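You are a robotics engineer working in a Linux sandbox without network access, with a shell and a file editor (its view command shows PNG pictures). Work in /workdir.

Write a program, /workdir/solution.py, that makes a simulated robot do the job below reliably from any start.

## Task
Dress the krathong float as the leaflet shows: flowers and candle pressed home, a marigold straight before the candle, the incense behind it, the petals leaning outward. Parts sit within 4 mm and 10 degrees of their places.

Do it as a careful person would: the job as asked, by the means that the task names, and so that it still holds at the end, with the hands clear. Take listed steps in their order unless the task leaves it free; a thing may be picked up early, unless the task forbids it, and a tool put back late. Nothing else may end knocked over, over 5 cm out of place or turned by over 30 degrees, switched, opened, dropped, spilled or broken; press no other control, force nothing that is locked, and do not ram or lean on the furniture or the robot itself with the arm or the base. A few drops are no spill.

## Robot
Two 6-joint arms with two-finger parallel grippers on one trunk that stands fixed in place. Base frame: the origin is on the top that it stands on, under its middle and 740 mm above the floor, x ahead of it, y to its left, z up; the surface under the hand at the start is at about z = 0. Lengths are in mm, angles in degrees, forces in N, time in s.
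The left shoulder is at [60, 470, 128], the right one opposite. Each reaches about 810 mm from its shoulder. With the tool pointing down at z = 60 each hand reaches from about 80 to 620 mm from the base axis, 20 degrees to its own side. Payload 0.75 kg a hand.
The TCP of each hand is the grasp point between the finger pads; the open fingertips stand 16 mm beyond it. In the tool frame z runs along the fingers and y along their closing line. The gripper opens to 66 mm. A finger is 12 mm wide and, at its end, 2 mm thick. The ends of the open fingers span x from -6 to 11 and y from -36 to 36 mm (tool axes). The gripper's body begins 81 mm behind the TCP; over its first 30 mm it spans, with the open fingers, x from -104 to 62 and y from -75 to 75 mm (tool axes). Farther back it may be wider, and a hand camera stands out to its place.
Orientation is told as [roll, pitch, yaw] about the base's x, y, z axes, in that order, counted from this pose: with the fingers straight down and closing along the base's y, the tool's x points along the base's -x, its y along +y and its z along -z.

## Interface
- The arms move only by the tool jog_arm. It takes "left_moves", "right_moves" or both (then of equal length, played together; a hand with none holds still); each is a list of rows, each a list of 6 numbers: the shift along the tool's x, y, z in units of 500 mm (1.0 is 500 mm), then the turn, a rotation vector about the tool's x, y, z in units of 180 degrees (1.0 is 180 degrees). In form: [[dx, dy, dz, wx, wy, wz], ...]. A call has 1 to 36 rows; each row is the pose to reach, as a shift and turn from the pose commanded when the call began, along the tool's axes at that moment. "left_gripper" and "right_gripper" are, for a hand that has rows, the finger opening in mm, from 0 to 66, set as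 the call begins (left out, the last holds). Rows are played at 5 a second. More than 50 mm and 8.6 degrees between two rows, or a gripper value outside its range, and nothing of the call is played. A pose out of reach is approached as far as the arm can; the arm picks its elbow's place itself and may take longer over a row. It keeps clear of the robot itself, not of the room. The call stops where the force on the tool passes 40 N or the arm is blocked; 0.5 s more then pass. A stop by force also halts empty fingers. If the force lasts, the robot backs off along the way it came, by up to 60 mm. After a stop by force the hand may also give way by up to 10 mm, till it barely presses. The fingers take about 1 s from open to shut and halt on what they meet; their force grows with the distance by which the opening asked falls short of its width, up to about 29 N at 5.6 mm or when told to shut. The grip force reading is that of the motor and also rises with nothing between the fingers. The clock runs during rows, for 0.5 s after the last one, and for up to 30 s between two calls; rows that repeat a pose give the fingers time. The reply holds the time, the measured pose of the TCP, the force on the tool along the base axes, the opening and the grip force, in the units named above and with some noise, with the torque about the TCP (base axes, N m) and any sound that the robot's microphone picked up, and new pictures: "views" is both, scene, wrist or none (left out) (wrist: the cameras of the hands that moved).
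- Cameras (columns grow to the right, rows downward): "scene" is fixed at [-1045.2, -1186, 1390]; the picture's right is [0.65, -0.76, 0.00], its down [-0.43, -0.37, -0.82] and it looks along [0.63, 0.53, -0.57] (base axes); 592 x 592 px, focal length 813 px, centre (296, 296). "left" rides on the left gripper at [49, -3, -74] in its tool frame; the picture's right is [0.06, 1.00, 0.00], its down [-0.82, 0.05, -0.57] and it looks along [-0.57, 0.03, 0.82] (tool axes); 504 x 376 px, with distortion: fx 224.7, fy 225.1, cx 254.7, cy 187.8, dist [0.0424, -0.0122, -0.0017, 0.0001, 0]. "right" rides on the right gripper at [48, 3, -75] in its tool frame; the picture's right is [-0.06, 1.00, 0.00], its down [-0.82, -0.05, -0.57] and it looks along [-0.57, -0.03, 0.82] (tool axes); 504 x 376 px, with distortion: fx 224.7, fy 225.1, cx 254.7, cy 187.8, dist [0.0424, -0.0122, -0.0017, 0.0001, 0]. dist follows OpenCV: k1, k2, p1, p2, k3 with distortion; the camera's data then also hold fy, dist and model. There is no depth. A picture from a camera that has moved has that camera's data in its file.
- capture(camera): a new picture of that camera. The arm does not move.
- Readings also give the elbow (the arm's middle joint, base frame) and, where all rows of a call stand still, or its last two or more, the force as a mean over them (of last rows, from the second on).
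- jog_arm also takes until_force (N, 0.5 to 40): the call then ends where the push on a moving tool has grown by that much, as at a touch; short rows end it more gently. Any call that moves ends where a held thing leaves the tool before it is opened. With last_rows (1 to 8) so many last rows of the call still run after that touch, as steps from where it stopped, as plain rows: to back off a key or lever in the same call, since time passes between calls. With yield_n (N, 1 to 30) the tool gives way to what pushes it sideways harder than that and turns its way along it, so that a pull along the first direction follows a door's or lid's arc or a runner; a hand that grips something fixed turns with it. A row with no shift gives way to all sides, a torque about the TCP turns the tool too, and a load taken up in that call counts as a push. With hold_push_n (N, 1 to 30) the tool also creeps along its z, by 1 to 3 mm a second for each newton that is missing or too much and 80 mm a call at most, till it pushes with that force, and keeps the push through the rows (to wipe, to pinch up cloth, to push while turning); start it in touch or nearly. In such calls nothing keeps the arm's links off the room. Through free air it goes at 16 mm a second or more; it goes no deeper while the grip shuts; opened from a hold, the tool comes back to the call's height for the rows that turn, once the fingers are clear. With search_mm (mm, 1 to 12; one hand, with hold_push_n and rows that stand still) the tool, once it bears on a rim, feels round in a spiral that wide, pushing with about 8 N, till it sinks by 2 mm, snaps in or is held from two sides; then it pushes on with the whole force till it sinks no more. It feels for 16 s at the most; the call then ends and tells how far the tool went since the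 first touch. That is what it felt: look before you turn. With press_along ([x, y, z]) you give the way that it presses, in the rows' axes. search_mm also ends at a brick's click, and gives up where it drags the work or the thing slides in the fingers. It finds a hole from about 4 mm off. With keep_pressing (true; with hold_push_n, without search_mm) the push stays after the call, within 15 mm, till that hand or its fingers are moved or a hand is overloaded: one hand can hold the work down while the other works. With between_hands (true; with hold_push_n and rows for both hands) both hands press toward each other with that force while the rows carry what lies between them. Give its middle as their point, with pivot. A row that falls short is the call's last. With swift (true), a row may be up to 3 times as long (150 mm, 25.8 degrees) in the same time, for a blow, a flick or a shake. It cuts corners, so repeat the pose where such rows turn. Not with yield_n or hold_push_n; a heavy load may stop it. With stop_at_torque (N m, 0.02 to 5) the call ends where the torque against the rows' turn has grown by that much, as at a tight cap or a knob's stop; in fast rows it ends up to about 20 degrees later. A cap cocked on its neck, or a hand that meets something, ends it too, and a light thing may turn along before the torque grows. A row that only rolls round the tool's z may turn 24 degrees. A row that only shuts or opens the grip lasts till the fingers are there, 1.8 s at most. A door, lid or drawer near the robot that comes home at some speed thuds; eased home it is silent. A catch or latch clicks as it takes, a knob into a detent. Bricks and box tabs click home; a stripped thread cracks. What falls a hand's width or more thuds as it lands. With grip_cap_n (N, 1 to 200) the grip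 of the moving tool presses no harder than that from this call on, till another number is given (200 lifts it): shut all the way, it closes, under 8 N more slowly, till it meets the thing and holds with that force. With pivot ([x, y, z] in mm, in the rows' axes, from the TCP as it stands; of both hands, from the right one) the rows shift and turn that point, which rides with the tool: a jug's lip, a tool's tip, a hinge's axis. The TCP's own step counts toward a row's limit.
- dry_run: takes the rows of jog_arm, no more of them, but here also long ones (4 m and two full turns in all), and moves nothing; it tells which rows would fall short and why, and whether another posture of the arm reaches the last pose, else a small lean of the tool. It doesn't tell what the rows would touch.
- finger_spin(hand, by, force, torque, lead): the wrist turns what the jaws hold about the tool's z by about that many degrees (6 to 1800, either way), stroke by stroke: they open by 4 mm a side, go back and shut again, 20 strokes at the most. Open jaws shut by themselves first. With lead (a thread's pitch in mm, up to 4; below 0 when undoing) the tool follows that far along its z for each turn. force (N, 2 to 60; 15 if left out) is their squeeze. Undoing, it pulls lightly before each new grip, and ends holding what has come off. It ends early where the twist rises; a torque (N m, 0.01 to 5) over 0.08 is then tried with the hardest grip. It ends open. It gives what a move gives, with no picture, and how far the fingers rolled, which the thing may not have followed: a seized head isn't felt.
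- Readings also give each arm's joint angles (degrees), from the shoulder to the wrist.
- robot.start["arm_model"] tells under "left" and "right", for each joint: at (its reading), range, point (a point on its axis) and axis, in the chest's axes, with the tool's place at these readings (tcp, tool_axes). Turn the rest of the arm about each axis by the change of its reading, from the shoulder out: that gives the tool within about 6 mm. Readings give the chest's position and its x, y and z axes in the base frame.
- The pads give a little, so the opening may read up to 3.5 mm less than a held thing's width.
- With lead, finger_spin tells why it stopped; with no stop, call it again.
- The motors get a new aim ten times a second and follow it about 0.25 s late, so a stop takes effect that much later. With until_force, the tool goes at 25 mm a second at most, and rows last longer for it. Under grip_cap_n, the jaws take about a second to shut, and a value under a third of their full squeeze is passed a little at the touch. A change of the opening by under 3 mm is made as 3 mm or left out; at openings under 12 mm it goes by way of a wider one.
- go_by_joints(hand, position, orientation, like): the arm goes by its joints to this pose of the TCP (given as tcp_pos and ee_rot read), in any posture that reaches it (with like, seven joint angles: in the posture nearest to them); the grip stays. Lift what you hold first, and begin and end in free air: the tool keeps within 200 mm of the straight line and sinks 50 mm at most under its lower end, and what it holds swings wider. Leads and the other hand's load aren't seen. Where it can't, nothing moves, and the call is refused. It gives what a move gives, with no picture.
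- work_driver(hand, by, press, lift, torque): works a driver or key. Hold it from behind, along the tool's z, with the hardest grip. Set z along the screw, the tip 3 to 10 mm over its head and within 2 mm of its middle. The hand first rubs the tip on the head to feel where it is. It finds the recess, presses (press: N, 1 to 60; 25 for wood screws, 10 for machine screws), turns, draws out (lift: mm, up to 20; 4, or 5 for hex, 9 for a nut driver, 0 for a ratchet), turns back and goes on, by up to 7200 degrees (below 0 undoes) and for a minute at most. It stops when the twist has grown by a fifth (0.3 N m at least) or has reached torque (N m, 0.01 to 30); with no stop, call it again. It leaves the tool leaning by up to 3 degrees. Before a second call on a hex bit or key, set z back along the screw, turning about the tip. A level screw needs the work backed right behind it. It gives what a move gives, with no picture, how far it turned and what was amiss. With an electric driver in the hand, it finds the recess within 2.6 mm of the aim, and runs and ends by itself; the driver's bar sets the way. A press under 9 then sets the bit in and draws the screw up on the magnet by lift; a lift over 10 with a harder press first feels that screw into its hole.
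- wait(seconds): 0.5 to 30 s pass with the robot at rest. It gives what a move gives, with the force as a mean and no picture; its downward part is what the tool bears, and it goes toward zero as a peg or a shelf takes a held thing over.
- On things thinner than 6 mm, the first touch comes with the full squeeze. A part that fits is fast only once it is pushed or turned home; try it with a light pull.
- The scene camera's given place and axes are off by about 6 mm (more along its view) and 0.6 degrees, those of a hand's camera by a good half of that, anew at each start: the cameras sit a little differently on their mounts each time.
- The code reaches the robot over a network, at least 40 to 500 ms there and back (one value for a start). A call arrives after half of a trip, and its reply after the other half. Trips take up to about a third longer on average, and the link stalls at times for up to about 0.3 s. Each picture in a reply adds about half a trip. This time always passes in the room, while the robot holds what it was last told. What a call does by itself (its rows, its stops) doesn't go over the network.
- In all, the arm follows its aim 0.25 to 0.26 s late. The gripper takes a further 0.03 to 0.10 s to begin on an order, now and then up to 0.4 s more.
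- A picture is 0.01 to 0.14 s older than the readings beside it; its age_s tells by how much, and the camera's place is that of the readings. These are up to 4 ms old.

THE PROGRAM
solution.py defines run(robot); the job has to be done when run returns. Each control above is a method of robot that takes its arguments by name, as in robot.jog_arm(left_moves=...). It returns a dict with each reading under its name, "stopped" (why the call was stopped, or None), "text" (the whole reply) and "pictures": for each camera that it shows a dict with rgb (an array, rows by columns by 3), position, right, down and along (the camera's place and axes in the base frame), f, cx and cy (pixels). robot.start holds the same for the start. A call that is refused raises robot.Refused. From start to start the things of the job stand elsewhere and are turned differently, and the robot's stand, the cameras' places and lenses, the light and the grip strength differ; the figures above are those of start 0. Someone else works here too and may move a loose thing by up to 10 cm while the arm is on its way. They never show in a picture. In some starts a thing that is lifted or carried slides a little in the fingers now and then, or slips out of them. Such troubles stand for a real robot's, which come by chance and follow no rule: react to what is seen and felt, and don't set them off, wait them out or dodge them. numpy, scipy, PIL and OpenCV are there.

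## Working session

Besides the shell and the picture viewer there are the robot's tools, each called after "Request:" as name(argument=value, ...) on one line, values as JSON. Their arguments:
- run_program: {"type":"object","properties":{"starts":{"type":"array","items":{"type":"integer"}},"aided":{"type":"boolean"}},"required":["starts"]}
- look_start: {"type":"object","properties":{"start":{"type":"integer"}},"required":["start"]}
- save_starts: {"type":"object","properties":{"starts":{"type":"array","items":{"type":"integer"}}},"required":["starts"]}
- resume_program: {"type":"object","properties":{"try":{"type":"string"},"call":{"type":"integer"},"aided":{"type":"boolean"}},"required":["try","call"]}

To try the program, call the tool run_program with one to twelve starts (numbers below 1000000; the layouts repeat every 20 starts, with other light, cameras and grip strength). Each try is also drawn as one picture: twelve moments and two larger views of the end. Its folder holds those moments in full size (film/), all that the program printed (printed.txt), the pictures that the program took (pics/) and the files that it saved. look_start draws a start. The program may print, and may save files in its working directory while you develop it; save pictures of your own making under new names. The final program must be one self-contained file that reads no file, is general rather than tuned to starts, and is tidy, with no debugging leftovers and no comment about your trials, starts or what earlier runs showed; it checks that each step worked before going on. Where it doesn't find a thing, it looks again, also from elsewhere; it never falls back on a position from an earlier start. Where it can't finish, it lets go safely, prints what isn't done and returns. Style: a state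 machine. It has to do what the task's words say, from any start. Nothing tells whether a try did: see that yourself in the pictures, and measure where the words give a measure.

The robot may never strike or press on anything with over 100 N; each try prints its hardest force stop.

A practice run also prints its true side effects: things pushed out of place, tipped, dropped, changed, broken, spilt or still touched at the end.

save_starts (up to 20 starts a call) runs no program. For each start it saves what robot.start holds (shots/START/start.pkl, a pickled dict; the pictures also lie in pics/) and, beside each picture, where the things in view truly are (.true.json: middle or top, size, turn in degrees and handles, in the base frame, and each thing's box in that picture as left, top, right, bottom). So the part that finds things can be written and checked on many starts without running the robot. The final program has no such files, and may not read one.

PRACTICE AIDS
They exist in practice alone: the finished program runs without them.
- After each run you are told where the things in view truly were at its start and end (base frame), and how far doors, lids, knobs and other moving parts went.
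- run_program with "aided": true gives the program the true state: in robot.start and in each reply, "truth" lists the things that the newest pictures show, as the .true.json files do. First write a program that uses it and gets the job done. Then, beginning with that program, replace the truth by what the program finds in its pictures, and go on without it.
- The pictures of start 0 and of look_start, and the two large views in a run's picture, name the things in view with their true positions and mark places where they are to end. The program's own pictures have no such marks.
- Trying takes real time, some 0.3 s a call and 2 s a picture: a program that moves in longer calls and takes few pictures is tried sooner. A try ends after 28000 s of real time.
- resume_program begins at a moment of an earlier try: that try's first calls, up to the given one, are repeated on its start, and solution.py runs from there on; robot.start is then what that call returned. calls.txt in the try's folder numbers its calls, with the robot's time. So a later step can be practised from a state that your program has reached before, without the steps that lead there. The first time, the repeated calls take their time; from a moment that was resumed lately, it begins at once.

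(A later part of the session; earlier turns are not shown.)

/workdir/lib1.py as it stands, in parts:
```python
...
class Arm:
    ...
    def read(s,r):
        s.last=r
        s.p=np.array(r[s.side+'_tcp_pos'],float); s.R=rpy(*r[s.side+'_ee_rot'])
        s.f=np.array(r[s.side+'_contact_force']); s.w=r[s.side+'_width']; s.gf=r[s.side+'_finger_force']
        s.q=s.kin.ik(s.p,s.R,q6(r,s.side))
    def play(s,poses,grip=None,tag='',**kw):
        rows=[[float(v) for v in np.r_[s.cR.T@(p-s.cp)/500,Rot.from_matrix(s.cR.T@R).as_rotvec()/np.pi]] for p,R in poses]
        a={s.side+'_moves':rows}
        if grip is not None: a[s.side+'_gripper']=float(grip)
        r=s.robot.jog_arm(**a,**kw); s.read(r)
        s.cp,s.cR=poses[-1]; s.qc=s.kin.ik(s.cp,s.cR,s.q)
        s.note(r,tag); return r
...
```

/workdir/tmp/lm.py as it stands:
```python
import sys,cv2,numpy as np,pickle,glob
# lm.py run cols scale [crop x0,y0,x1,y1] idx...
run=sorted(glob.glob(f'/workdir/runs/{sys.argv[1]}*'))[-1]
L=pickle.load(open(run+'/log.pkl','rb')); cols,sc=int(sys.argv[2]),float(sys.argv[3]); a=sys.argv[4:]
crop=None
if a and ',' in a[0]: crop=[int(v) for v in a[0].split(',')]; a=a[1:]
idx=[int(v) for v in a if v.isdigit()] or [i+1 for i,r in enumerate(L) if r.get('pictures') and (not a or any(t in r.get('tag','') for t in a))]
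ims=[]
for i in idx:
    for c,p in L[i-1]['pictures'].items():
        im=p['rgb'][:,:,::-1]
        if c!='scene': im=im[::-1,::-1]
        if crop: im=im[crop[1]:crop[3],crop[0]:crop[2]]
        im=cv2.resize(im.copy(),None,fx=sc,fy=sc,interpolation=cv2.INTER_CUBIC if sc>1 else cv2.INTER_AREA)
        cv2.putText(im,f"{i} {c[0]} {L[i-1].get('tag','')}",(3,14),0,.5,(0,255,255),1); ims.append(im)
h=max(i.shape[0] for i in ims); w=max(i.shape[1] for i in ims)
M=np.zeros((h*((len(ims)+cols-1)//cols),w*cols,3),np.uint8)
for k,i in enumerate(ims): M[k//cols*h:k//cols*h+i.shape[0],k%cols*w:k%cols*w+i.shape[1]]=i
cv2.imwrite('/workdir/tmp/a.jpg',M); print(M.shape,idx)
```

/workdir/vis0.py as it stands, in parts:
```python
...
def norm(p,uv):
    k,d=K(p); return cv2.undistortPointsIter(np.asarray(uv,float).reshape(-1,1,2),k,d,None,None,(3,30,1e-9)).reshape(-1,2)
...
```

View /workdir/tmp/a.jpg

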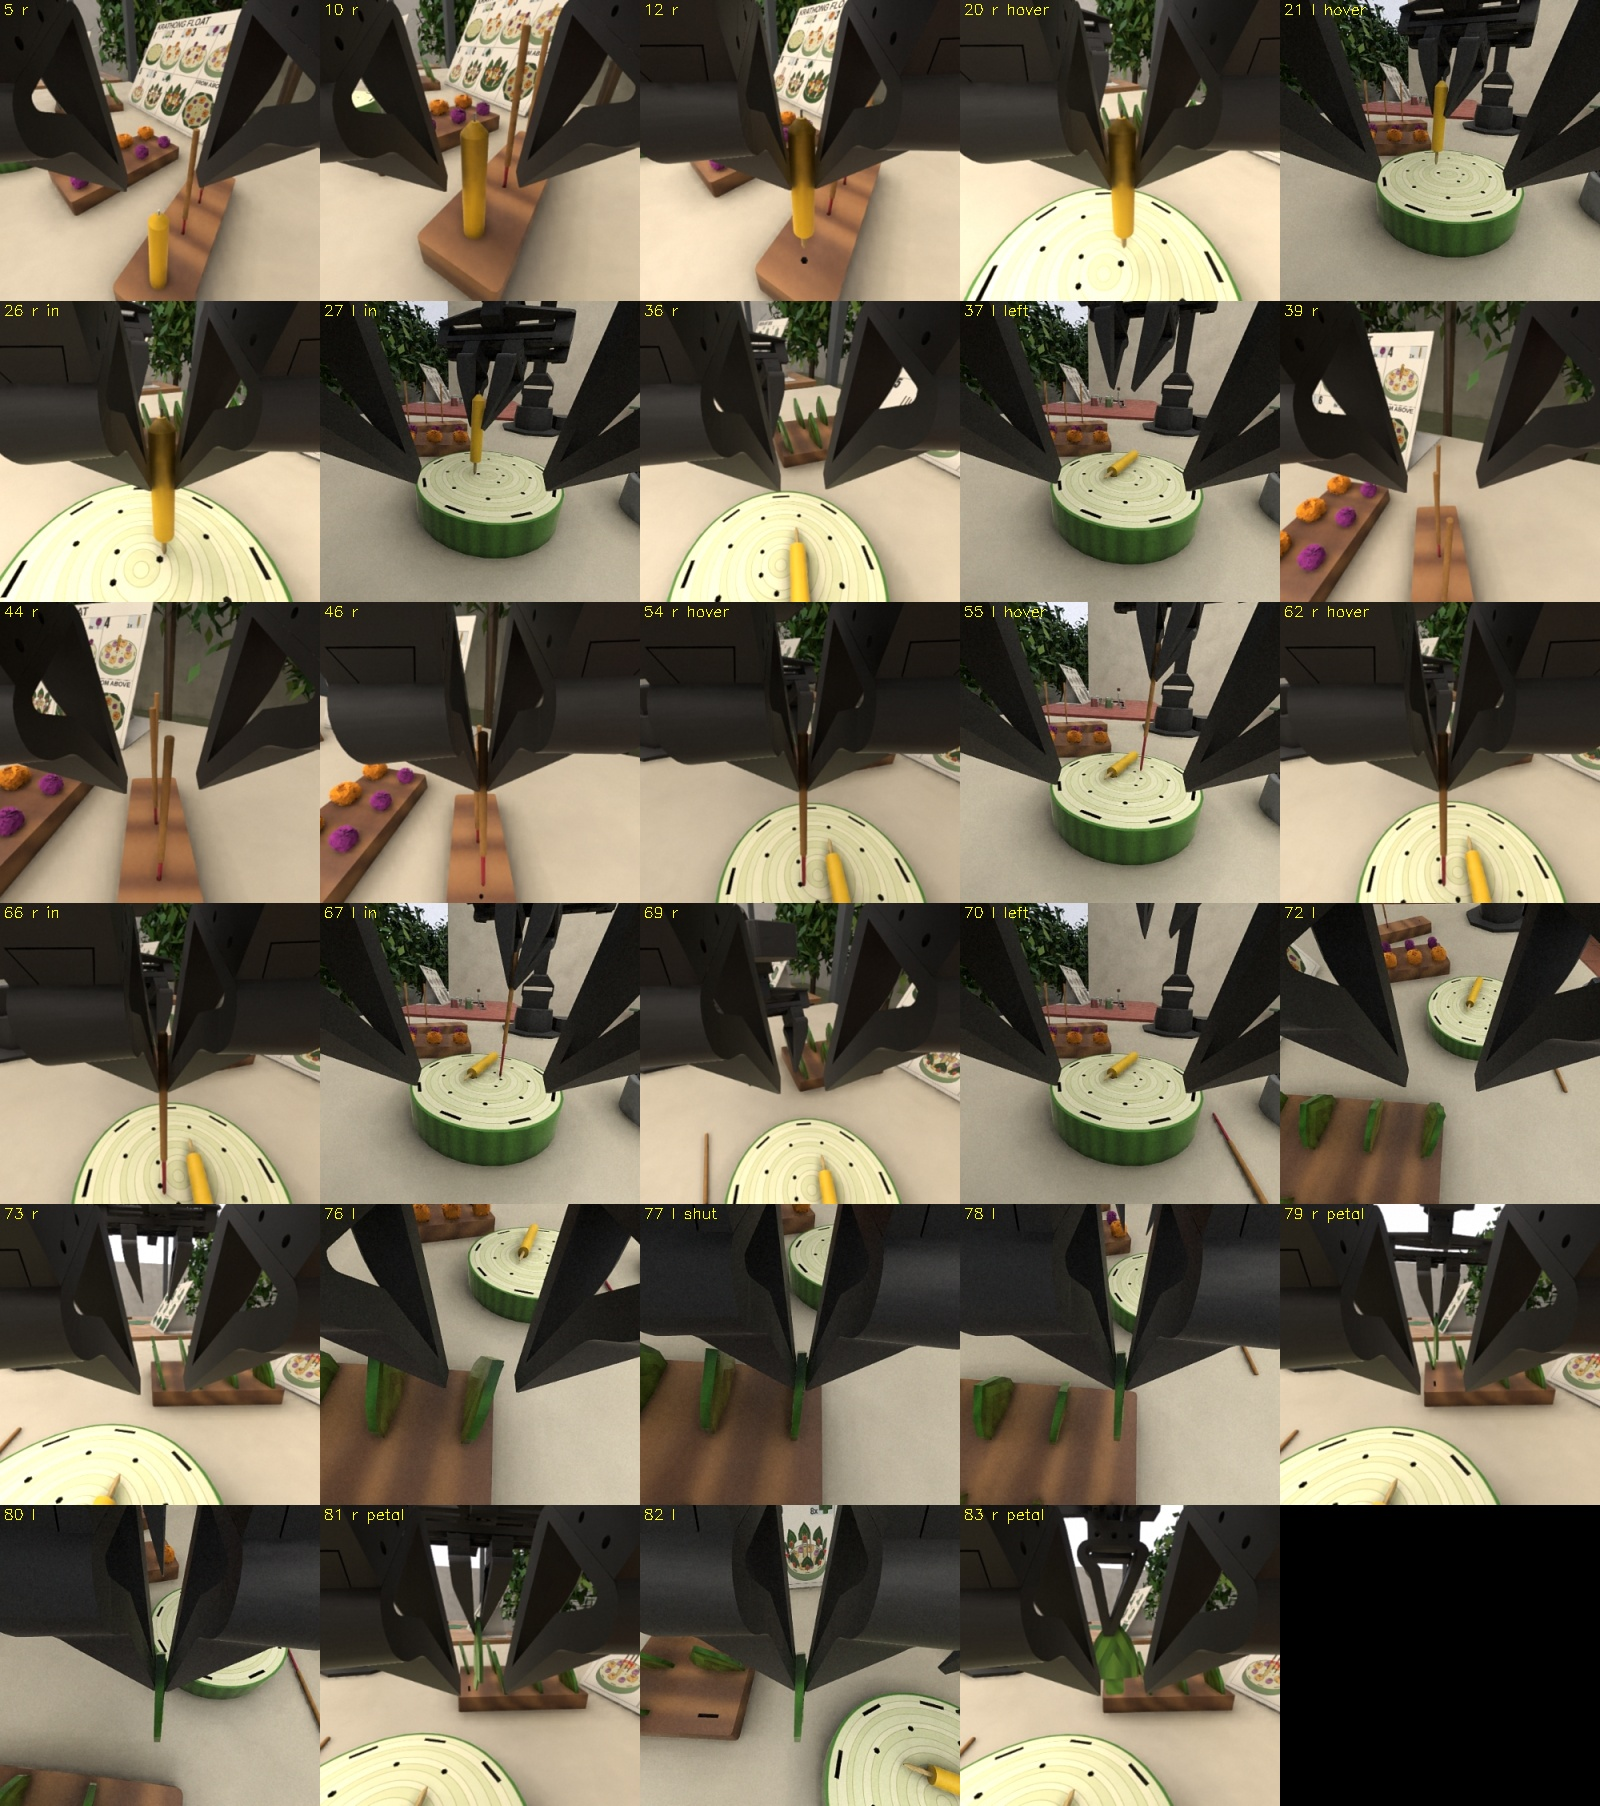

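```bash
cd /workdir; mkdir -p src
cat > src/a_geom.py <<'E'
"""Dress a krathong float with two arms, guided by the hand cameras."""
import cv2
import numpy as np
from scipy.optimize import least_squares
from scipy.spatial.transform import Rotation

# ---------------------------------------------------------------- geometry
# Lengths are in mm and angles in degrees. A pose is a 4 x 4 matrix.

UP = np.array([0.0, 0.0, 1.0])


def vec(*values):
    return np.array(values, float)


def length(v):
    return float(np.linalg.norm(v))


def unit(v):
    return np.asarray(v, float) / max(length(v), 1e-9)


def wrap(angle):
    return (angle + 180.0) % 360.0 - 180.0


def heading(v):
    return float(np.degrees(np.arctan2(v[1], v[0])))


def shift(x, y=None, z=None):
    pose = np.eye(4)
    pose[:3, 3] = x if y is None else (x, y, z)
    return pose


def _turn(i, j, angle):
    c, s = np.cos(np.radians(angle)), np.sin(np.radians(angle))
    pose = np.eye(4)
    pose[i, i], pose[i, j], pose[j, i], pose[j, j] = c, -s, s, c
    return pose


def rot_x(angle):
    return _turn(1, 2, angle)


def rot_y(angle):
    return _turn(2, 0, angle)


def rot_z(angle):
    return _turn(0, 1, angle)


def rot(rotvec):
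    pose = np.eye(4)
    pose[:3, :3] = cv2.Rodrigues(np.radians(np.asarray(rotvec, float)))[0]
    return pose


def rotvec_of(pose):
    return Rotation.from_matrix(pose[:3, :3]).as_rotvec(degrees=True)


def inverse(pose):
    out = np.eye(4)
    out[:3, :3] = pose[:3, :3].T
    out[:3, 3] = -pose[:3, :3].T @ pose[:3, 3]
    return out


def apply(pose, points):
    return np.asarray(points, float) @ pose[:3, :3].T + pose[:3, 3]


def nudge(pose, change, about=None):
    """The pose shifted by change[:3] and turned by change[3:], both along the outer axes."""
    about = pose[:3, 3] if about is None else about
    return shift(about + change[:3]) @ rot(change[3:]) @ shift(-about) @ pose


def difference(a, b):
    """The shift and turn that take pose b to pose a."""
    return np.r_[a[:3, 3] - b[:3, 3], rotvec_of(a @ inverse(b))]


def flat(x, y, yaw):
    return shift(x, y, 0.0) @ rot_z(yaw)


def hand_pose(position, yaw, lean=0.0):
    """Fingers down with the camera looking toward yaw, leaning forward by lean."""
    return shift(position) @ rot_z(yaw) @ rot_y(180.0 - lean)


E
cat > src/b_arm.py <<'E'
# ---------------------------------------------------------------- the arms

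UPPER_ARM, FOREARM, HAND = vec(60.0, 0.0, 300.0), 300.0, 199.7
JOINT_LOW = vec(-170, -98, 24, -165, -100, -168)
JOINT_HIGH = vec(170, 66, 160, 165, 121, 168)
STIFFNESS = np.radians(vec(43, 265, 227, 10.4, 37, 10.4))      # N m per degree
PLAY = vec(0.22, 0.6, 0.45, 0.08, 0.12, 0.35)                  # half the friction band, degrees


class Trouble(Exception):
    """A step did not work out; the text says how."""


class Arm:
    """One arm. Its poses are as the motors read them; see Hand for true ones."""

    def __init__(self, robot, side):
        self.robot, self.side = robot, side
        self.signs = vec(-1, 1, 1, -1, 1, -1) if side == "left" else np.ones(6)
        self.shoulder = robot.start["chest position"] + vec(*robot.start["arm_model"][side]["point"][1])
        self.take(robot.start)
        self.command = self.read.copy()
        self.play = PLAY.copy()
        self.load = np.zeros(6)     # where each joint's aim lies in its friction band, -1 to 1

    def take(self, reply):
        def reading(name):
            return np.array(reply[f"{self.side}_{name}"], float)
        roll, pitch, yaw = reading("ee_rot")
        self.read = shift(reading("tcp_pos")) @ rot_z(yaw) @ rot_y(pitch) @ rot_x(roll) @ rot_y(180)
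        self.joints = reading("joint angles")[[0, 1, 3, 4, 5, 6]] * self.signs
        self.force = reading("contact_force")
        self.width = float(reading("width"))
        self.reply = reply

    def frames(self, q):
        waist = shift(self.shoulder) @ rot_z(q[0])
        upper = waist @ rot_y(q[1])
        elbow = upper @ shift(UPPER_ARM) @ rot_y(q[2])
        roll = elbow @ shift(0, 0, FOREARM) @ rot_z(q[3])
        wrist = roll @ rot_y(q[4])
        return waist, upper, elbow, roll, wrist, wrist @ shift(0, 0, HAND) @ rot_z(q[5])

    def forward(self, q):
        return self.frames(q)[-1]

    def solve(self, pose):
        """Joint angles for a pose, elbow up; the arm stretches toward one that is too far."""
        wrist = pose[:3, 3] - HAND * pose[:3, 2] - self.shoulder
        upper, offset = length(UPPER_ARM), np.arctan2(UPPER_ARM[0], UPPER_ARM[2])
        bend = np.arccos(np.clip((wrist @ wrist - upper ** 2 - FOREARM ** 2) / (2 * upper * FOREARM), -1, 1))
        lift = np.arctan2(length(wrist[:2]), wrist[2]) - np.arctan2(FOREARM * np.sin(bend),
                                                                    upper + FOREARM * np.cos(bend))
        q = [heading(wrist), np.degrees(lift - offset), np.degrees(bend + offset)]
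        m = (rot_y(-q[1] - q[2]) @ rot_z(-q[0]) @ pose)[:3, :3]
        return np.r_[q, np.degrees([np.arctan2(m[1, 2], m[0, 2]), np.arccos(np.clip(m[2, 2], -1, 1)),
                                    np.arctan2(m[2, 1], -m[2, 0])])]

    def margin(self, pose):
        """Degrees by which the pose stays inside the joints' useful ranges."""
        q = self.solve(pose)
        return float(min((q - JOINT_LOW).min(), (JOINT_HIGH - q).min(), q[4] - 15.0))

    def jacobian(self, point):
        """How far a point on the tool moves for one degree of each joint."""
        frames = self.frames(self.joints)
        axes = [f[:3, k] for f, k in zip(frames, (2, 1, 1, 2, 1, 2))]
        return np.radians([np.cross(a, point - f[:3, 3]) for a, f in zip(axes, frames)]).T

    def send(self, poses, grip=None, **options):
        """Play commanded poses as rows and keep track of the command and the joints' friction."""
        before, aim_before = self.joints, self.solve(self.command)
        steps = [inverse(self.command) @ pose for pose in poses]
        options[f"{self.side}_moves"] = [np.r_[s[:3, 3] / 500, rotvec_of(s) / 180].tolist() for s in steps]
        if grip is not None:
            options[f"{self.side}_gripper"] = float(np.clip(grip, 0, 66))
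        self.take(self.robot.jog_arm(**options))
        if self.reply["stopped"] or "out of reach" in self.reply["text"]:
            self.command, self.load = self.read.copy(), np.zeros(6)
            return False
        self.command = poses[-1]
        slip = self.solve(self.command) - aim_before - (self.joints - before)
        self.load = np.clip(self.load + slip / self.play, -1, 1)
        return True

    def follow(self, path, **options):
        """Pass through read poses, with each joint's aim led across its friction band."""
        aim, q, load = self.solve(self.command), self.solve(self.read), self.load
        rest = aim - q - load * self.play
        poses, last = [], self.command
        for pose in path:
            step = self.solve(pose) - q
            q, load = q + step, np.where(np.abs(step) > 0.05, np.sign(step), load)
            goal = self.forward(q + rest + load * self.play)
            change = difference(goal, last)
            count = int(max(length(change[:3]) / 48, length(change[3:]) / 8.4)) + 1
            poses += [nudge(last, change * k / count) for k in range(1, count + 1)]
            last = goal
        while poses:
            count = 1
            while count < min(len(poses), 36) and length(difference(poses[count], self.command)[3:]) < 165:
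                count += 1
            if not self.send(poses[:count], **options):
                return False
            poses = poses[count:]
        self.load = load
        return True

    def straight(self, start, goal, step):
        """Poses on a straight line; the hand turns the way that its joints allow."""
        q0, q1 = self.solve(start), self.solve(goal)
        turn = max(length(difference(goal, start)[3:]), abs(q1[5] - q0[5] - q1[0] + q0[0]))
        count = int(max(length(goal[:3, 3] - start[:3, 3]) / step, turn / 7.0)) + 1
        path = []
        for t in np.arange(1, count + 1) / count:
            pose = nudge(start, difference(goal, start) * t) if turn < 20 else self.forward(q0 + (q1 - q0) * t)
            pose[:3, 3] = start[:3, 3] * (1 - t) + goal[:3, 3] * t
            path.append(pose)
        return path

    def learn_play(self):
        """Swing every joint a little both ways and see how far it trails its aim."""
        centre, swing, lag = self.solve(self.command), vec(1.5, 2.0, 2.0, 1.5, 1.5, 2.0), []
        for way in (-1, 1, -1):
            aim = self.solve(self.command)
            self.send([self.forward(aim + (centre + way * swing - aim) * t) for t in (0.3, 0.6, 0.8, 0.9, 1, 1)])
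            lag.append(self.solve(self.command) - self.joints)
        self.play = np.clip((lag[1] - (lag[0] + lag[2]) / 2) / 2, 0.3 * PLAY, 3 * PLAY)
        self.load = -np.ones(6)


E
cat > build.py <<'E'
import sys,glob
# build.py final | dev [extra file]
src=''.join(open(f).read() for f in sorted(glob.glob('/workdir/src/*.py')))
if sys.argv[1]=='final': open('/workdir/solution.py','w').write(src.rstrip()+'\n')
else:
    open('/workdir/kr.py','w').write(src)
    extra=open(sys.argv[2]).read() if len(sys.argv)>2 else ''
    open('/workdir/solution.py','w').write(src+'\n'+extra+'\n'+open('/workdir/devwrap.py').read())
E
cat > devwrap.py <<'E'
# ---- development recorder
import pickle as _pk, traceback as _tb, sys as _sys, builtins as _bi, time as _time
_OUT=open('notes.txt','w'); _LOG=[]
def print(*a,**k):
    with np.printoptions(precision=1,suppress=True,linewidth=220): _bi.print(f'[{len(_LOG)}]',*a,file=_OUT,flush=True)
class _Rec:
    def __init__(s,r):
        s.r=r; s.Refused=r.Refused; s.start=dict(r.start)
        if 'arm_model' not in s.start: s.start['arm_model']=_pk.load(open('/workdir/shots/10/start.pkl','rb'))['arm_model']
    def __getattr__(s,n):
        def f(**kw):
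            r=getattr(s.r,n)(**kw); fr=_sys._getframe(1); names=[]
            while fr and len(names)<12: names.append(fr.f_code.co_name); fr=fr.f_back
            names=[x for x in names if x not in('send','follow','run','<module>','_run_code','_run_module_code','run_path','_run_module_as_main')]
            d=dict(r); d.update(call=n,kw=kw,tag='<'.join(names[:3]),cpu=_time.process_time()); _LOG.append(d); return r
        return f
_run=run
def run(robot):
    rec=_Rec(robot)
    try: _run(rec)
    except Exception: print(_tb.format_exc()); _bi.print(_tb.format_exc()[-600:])
    finally:
        _pk.dump(_LOG,open('log.pkl','wb')); _pk.dump(rec.start,open('start.pkl','wb'))
        _OUT.flush(); _bi.print(''.join(open('notes.txt').readlines()[-2:])[-300:])
E
cat > tmp/exp_survey.py <<'E'
def run(robot):
    L,R=Arm(robot,'left'),Arm(robot,'right')
    def go(a,T,**kw):
        ok=a.follow(a.straight(a.read,T,40),**kw); print(a.side[0],ok,difference(a.read,T),a.joints)
    def base(a): t=a.reply['truth'][0]; return vec(*t['centre'][:2],0)
    go(L,hand_pose(vec(250,380,260),-20)); go(R,hand_pose(vec(250,-300,260),20))
    rng=np.random.default_rng(1)
    for a,park in((R,hand_pose(vec(250,-330,260),20)),(L,hand_pose(vec(250,380,260),-20))):
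        go(a,hand_pose(a.shoulder*[1,1,0]+unit((base(a)-a.shoulder)*[1,1,0])*450+[0,0,220],0)); a.learn_play(); print('play',a.play.round(2).tolist())
        poses=[]
        while len(poses)<20:
            B=base(a); h=heading(B-a.shoulder)
            p=B+[rng.uniform(-120,60),rng.uniform(-230,230),rng.uniform(175,230) ]
            if length((p-B)[:2])<70 and abs(p[1]-B[1])<50: p[2]=rng.uniform(100,170)
            T=hand_pose(p,h+rng.uniform(-150,150),rng.uniform(-10,35))@rot_x(rng.uniform(-12,12))
            c=apply(inverse(T@shift(49,0,-74)@rot_y(-35)),B+[0,0,36])
            w=T[:3,3]-200*T[:3,2]; hs=apply(T,vec(-118,0,-100))
            if a.margin(T)>3 and 0.1<c[0]/c[2]<0.6 and abs(c[1]/c[2])<0.7 and c[2]>0 and 130<w[0]<440 and 100<hs[0]<470: poses.append(T)
        poses.sort(key=lambda T:a.solve(T)[5])
        for T in poses:
            if T[2,3]<175 or a.read[2,3]<175:
                go(a,shift(0,0,max(0,175-a.read[2,3]))@a.read) if a.margin(shift(0,0,max(0,175-a.read[2,3]))@a.read)>0 else 0
            go(a,T,views='wrist')
        go(a,park,views='wrist')
E
python3 build.py dev tmp/exp_survey.py
```

```text
(no output)
```

Request:
run_program(starts=[1,3,6,9], aided=true)

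```text
start 1: the program ran to its end; ended at 112 s after 74 calls; force stops 0; side effects: none; picture: runs/011_start1/film.png
truly, at the start (base frame, mm): banana trunk slice middle [243.0, 61.0, 18.0], turned 148.0 degrees; folded leaf petal middle [274.0, 422.0, 50.0], turned -115.0 degrees; folded leaf petal middle [236.0, 340.0, 50.0], turned -115.0 degrees; folded leaf petal middle [326.0, 397.0, 50.0], turned -115.0 degrees; folded leaf petal middle [288.0, 316.0, 50.0], turned -115.0 degrees; folded leaf petal middle [379.0, 373.0, 50.0], turned -115.0 degrees; folded leaf petal middle [341.0, 291.0, 50.0], turned -115.0 degrees; folded leaf petal middle [431.0, 348.0, 50.0], turned -115.0 degrees; folded leaf petal middle [393.0, 267.0, 50.0], turned -115.0 degrees; incense stick middle [252.0, -302.0, 74.0], turned -79.0 degrees; incense stick middle [301.0, -293.0, 74.0], turned -79.0 degrees; incense stick middle [350.0, -283.0, 74.0], turned -79.0 degrees; marigold flower middle [194.0, -130.0, 28.0], turned -83.0 degrees; globe amaranth flower middle [201.0, -184.0, 27.0], turned -83.0 degrees; marigold flower middle [249.0, -123.0, 28.0], turned -83.0 degrees; globe amaranth flower middle [256.0, -177.0, 27.0], turned -83.0 degrees
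truly, at the end (base frame, mm): banana trunk slice middle [243.0, 61.0, 18.0], turned 148.0 degrees; folded leaf petal middle [274.0, 422.0, 50.0], turned -115.0 degrees; folded leaf petal middle [236.0, 340.0, 50.0], turned -115.0 degrees; folded leaf petal middle [326.0, 397.0, 50.0], turned -115.0 degrees; folded leaf petal middle [288.0, 316.0, 50.0], turned -115.0 degrees; folded leaf petal middle [379.0, 373.0, 50.0], turned -115.0 degrees; folded leaf petal middle [341.0, 291.0, 50.0], turned -115.0 degrees; folded leaf petal middle [431.0, 348.0, 50.0], turned -115.0 degrees; folded leaf petal middle [393.0, 267.0, 50.0], turned -115.0 degrees; incense stick middle [252.0, -302.0, 74.0], turned -79.0 degrees; incense stick middle [301.0, -293.0, 74.0], turned -79.0 degrees; incense stick middle [350.0, -283.0, 74.0], turned -79.0 degrees; marigold flower middle [194.0, -130.0, 28.0], turned -83.0 degrees; globe amaranth flower middle [201.0, -184.0, 27.0], turned -83.0 degrees; marigold flower middle [249.0, -123.0, 28.0], turned -83.0 degrees; globe amaranth flower middle [256.0, -177.0, 27.0], turned -83.0 degrees
[72] l True [-3.  -2.   0.6 -0.5 -0.  -0.1] [-63.7  36.4  61.   -8.3 103.6 133.9]
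[74] l True [-4.4  1.6  0.8 -0.7 -0.5 -0.3] [-25.1 -29.2 111.2  -0.4  97.2  -4.7]

start 3: the program ran to its end; ended at 116 s after 77 calls; force stops 0; side effects: none; picture: runs/011_start3/film.png
truly, at the start (base frame, mm): banana trunk slice middle [201.0, 23.0, 18.0], turned 131.0 degrees; folded leaf petal middle [147.0, 294.0, 50.0], turned -73.0 degrees; folded leaf petal middle [173.0, 208.0, 50.0], turned -73.0 degrees; folded leaf petal middle [203.0, 311.0, 50.0], turned -73.0 degrees; folded leaf petal middle [229.0, 225.0, 50.0], turned -73.0 degrees; folded leaf petal middle [258.0, 328.0, 50.0], turned -73.0 degrees; folded leaf petal middle [284.0, 241.0, 50.0], turned -73.0 degrees; folded leaf petal middle [314.0, 344.0, 50.0], turned -73.0 degrees; folded leaf petal middle [340.0, 258.0, 50.0], turned -73.0 degrees; incense stick middle [269.0, -354.0, 74.0], turned -91.0 degrees; incense stick middle [319.0, -355.0, 74.0], turned -91.0 degrees; incense stick middle [369.0, -356.0, 74.0], turned -91.0 degrees; marigold flower middle [141.0, -176.0, 28.0], turned -89.0 degrees; globe amaranth flower middle [141.0, -231.0, 27.0], turned -89.0 degrees; marigold flower middle [196.0, -175.0, 28.0], turned -89.0 degrees; globe amaranth flower middle [196.0, -230.0, 27.0], turned -89.0 degrees
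truly, at the end (base frame, mm): banana trunk slice middle [201.0, 23.0, 18.0], turned 131.0 degrees; folded leaf petal middle [147.0, 294.0, 50.0], turned -73.0 degrees; folded leaf petal middle [173.0, 208.0, 50.0], turned -73.0 degrees; folded leaf petal middle [203.0, 311.0, 50.0], turned -73.0 degrees; folded leaf petal middle [229.0, 225.0, 50.0], turned -73.0 degrees; folded leaf petal middle [258.0, 328.0, 50.0], turned -73.0 degrees; folded leaf petal middle [284.0, 241.0, 50.0], turned -73.0 degrees; folded leaf petal middle [314.0, 344.0, 50.0], turned -73.0 degrees; folded leaf petal middle [340.0, 258.0, 50.0], turned -73.0 degrees; incense stick middle [269.0, -354.0, 74.0], turned -91.0 degrees; incense stick middle [319.0, -355.0, 74.0], turned -91.0 degrees; incense stick middle [369.0, -356.0, 74.0], turned -91.0 degrees; marigold flower middle [141.0, -176.0, 28.0], turned -89.0 degrees; globe amaranth flower middle [141.0, -231.0, 27.0], turned -89.0 degrees; marigold flower middle [196.0, -175.0, 28.0], turned -89.0 degrees; globe amaranth flower middle [196.0, -230.0, 27.0], turned -89.0 degrees
[75] l True [-0.9 -1.3 -0.7 -0.2 -0.2 -0.3] [-70.2  42.6  50.3  -8.1 108.4 133.4]
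[77] l True [-2.3  1.2  2.5 -1.5 -0.6 -0.1] [-24.2 -29.1 110.9  -1.1  97.   -4.2]

start 6: the program ran to its end; ended at 105 s after 70 calls; force stops 0; side effects: none; picture: runs/011_start6/film.png
truly, at the start (base frame, mm): banana trunk slice middle [344.0, 40.0, 18.0], turned 107.0 degrees; folded leaf petal middle [152.0, 329.0, 50.0], turned -93.0 degrees; folded leaf petal middle [147.0, 239.0, 50.0], turned -93.0 degrees; folded leaf petal middle [210.0, 326.0, 50.0], turned -93.0 degrees; folded leaf petal middle [205.0, 236.0, 50.0], turned -93.0 degrees; folded leaf petal middle [267.0, 323.0, 50.0], turned -93.0 degrees; folded leaf petal middle [263.0, 233.0, 50.0], turned -93.0 degrees; folded leaf petal middle [325.0, 319.0, 50.0], turned -93.0 degrees; folded leaf petal middle [321.0, 230.0, 50.0], turned -93.0 degrees; incense stick middle [243.0, -327.0, 74.0], turned -78.0 degrees; incense stick middle [292.0, -317.0, 74.0], turned -78.0 degrees; incense stick middle [341.0, -306.0, 74.0], turned -78.0 degrees; marigold flower middle [183.0, -152.0, 28.0], turned -89.0 degrees; globe amaranth flower middle [184.0, -207.0, 27.0], turned -89.0 degrees; marigold flower middle [238.0, -151.0, 28.0], turned -89.0 degrees; globe amaranth flower middle [239.0, -206.0, 27.0], turned -89.0 degrees
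truly, at the end (base frame, mm): banana trunk slice middle [344.0, 40.0, 18.0], turned 107.0 degrees; folded leaf petal middle [152.0, 329.0, 50.0], turned -93.0 degrees; folded leaf petal middle [147.0, 239.0, 50.0], turned -93.0 degrees; folded leaf petal middle [210.0, 326.0, 50.0], turned -93.0 degrees; folded leaf petal middle [205.0, 236.0, 50.0], turned -93.0 degrees; folded leaf petal middle [267.0, 323.0, 50.0], turned -93.0 degrees; folded leaf petal middle [263.0, 233.0, 50.0], turned -93.0 degrees; folded leaf petal middle [325.0, 319.0, 50.0], turned -93.0 degrees; folded leaf petal middle [321.0, 230.0, 50.0], turned -93.0 degrees; incense stick middle [243.0, -327.0, 74.0], turned -78.0 degrees; incense stick middle [292.0, -317.0, 74.0], turned -78.0 degrees; incense stick middle [341.0, -306.0, 74.0], turned -78.0 degrees; marigold flower middle [183.0, -152.0, 28.0], turned -89.0 degrees; globe amaranth flower middle [184.0, -207.0, 27.0], turned -89.0 degrees; marigold flower middle [238.0, -151.0, 28.0], turned -89.0 degrees; globe amaranth flower middle [239.0, -206.0, 27.0], turned -89.0 degrees
[69] l True [-0.2 -1.6  0.  -0.1 -0.1 -0.4] [-39.7  26.2  65.5 -16.6 105.9 124.9]
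[70] l True [-2.   0.9 -1.  -0.9 -0.5 -0.3] [-24.7 -28.8 111.3  -0.7  96.7  -4.4]

start 9: the program ran to its end; ended at 128 s after 78 calls; force stops 0; side effects: none; picture: runs/011_start9/film.png
truly, at the start (base frame, mm): banana trunk slice middle [207.0, 30.0, 18.0], turned 23.0 degrees; folded leaf petal middle [186.0, 245.0, 50.0], turned -101.0 degrees; folded leaf petal middle [260.0, 323.0, 50.0], turned -101.0 degrees; folded leaf petal middle [243.0, 234.0, 50.0], turned -101.0 degrees; folded leaf petal middle [317.0, 312.0, 50.0], turned -101.0 degrees; folded leaf petal middle [300.0, 224.0, 50.0], turned -101.0 degrees; folded leaf petal middle [374.0, 302.0, 50.0], turned -101.0 degrees; folded leaf petal middle [357.0, 213.0, 50.0], turned -101.0 degrees; incense stick middle [201.0, -312.0, 74.0], turned -91.0 degrees; incense stick middle [251.0, -313.0, 74.0], turned -91.0 degrees; incense stick middle [301.0, -313.0, 74.0], turned -91.0 degrees; marigold flower middle [179.0, -183.0, 28.0], turned -74.0 degrees; globe amaranth flower middle [194.0, -236.0, 27.0], turned -74.0 degrees; marigold flower middle [232.0, -168.0, 28.0], turned -74.0 degrees; globe amaranth flower middle [247.0, -221.0, 27.0], turned -74.0 degrees; marigold flower middle [285.0, -153.0, 28.0], turned -74.0 degrees
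truly, at the end (base frame, mm): banana trunk slice middle [207.0, 30.0, 18.0], turned 23.0 degrees; folded leaf petal middle [203.0, 334.0, 50.0], turned -101.0 degrees; folded leaf petal middle [186.0, 245.0, 50.0], turned -101.0 degrees; folded leaf petal middle [260.0, 323.0, 50.0], turned -101.0 degrees; folded leaf petal middle [243.0, 234.0, 50.0], turned -101.0 degrees; folded leaf petal middle [317.0, 312.0, 50.0], turned -101.0 degrees; folded leaf petal middle [300.0, 224.0, 50.0], turned -101.0 degrees; folded leaf petal middle [374.0, 302.0, 50.0], turned -101.0 degrees; folded leaf petal middle [357.0, 213.0, 50.0], turned -101.0 degrees; incense stick middle [201.0, -312.0, 74.0], turned -91.0 degrees; incense stick middle [251.0, -313.0, 74.0], turned -91.0 degrees; incense stick middle [301.0, -313.0, 74.0], turned -91.0 degrees; marigold flower middle [179.0, -183.0, 28.0], turned -74.0 degrees; globe amaranth flower middle [194.0, -236.0, 27.0], turned -74.0 degrees; marigold flower middle [232.0, -168.0, 28.0], turned -74.0 degrees; globe amaranth flower middle [247.0, -221.0, 27.0], turned -74.0 degrees
[76] l True [ 0.6 -1.3 -0.2 -0.2 -0.5 -0.3] [-69.2  41.1  52.7  -7.7 107.3 133.7]
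[78] l True [-4.2  2.3  1.3 -1.3 -0.1 -0. ] [-24.1 -29.1 111.1  -1.2  97.4  -4.3]
```

```bash
cd /workdir; ls; wc -l src/*.py; ls runs
```

```text
__pycache__
build.py
devwrap.py
kr.py
lib0.py
lib1.py
pics
runs
shots
solution.py
src
start0
tmp
vis0.py
  98 src/a_geom.py
 131 src/b_arm.py
 229 total
002_start1
003_start1
004_start10
005_start10
006_start10
007_start10
008_start10
009_start10
010_start10
011_start1
011_start3
011_start6
011_start9
```

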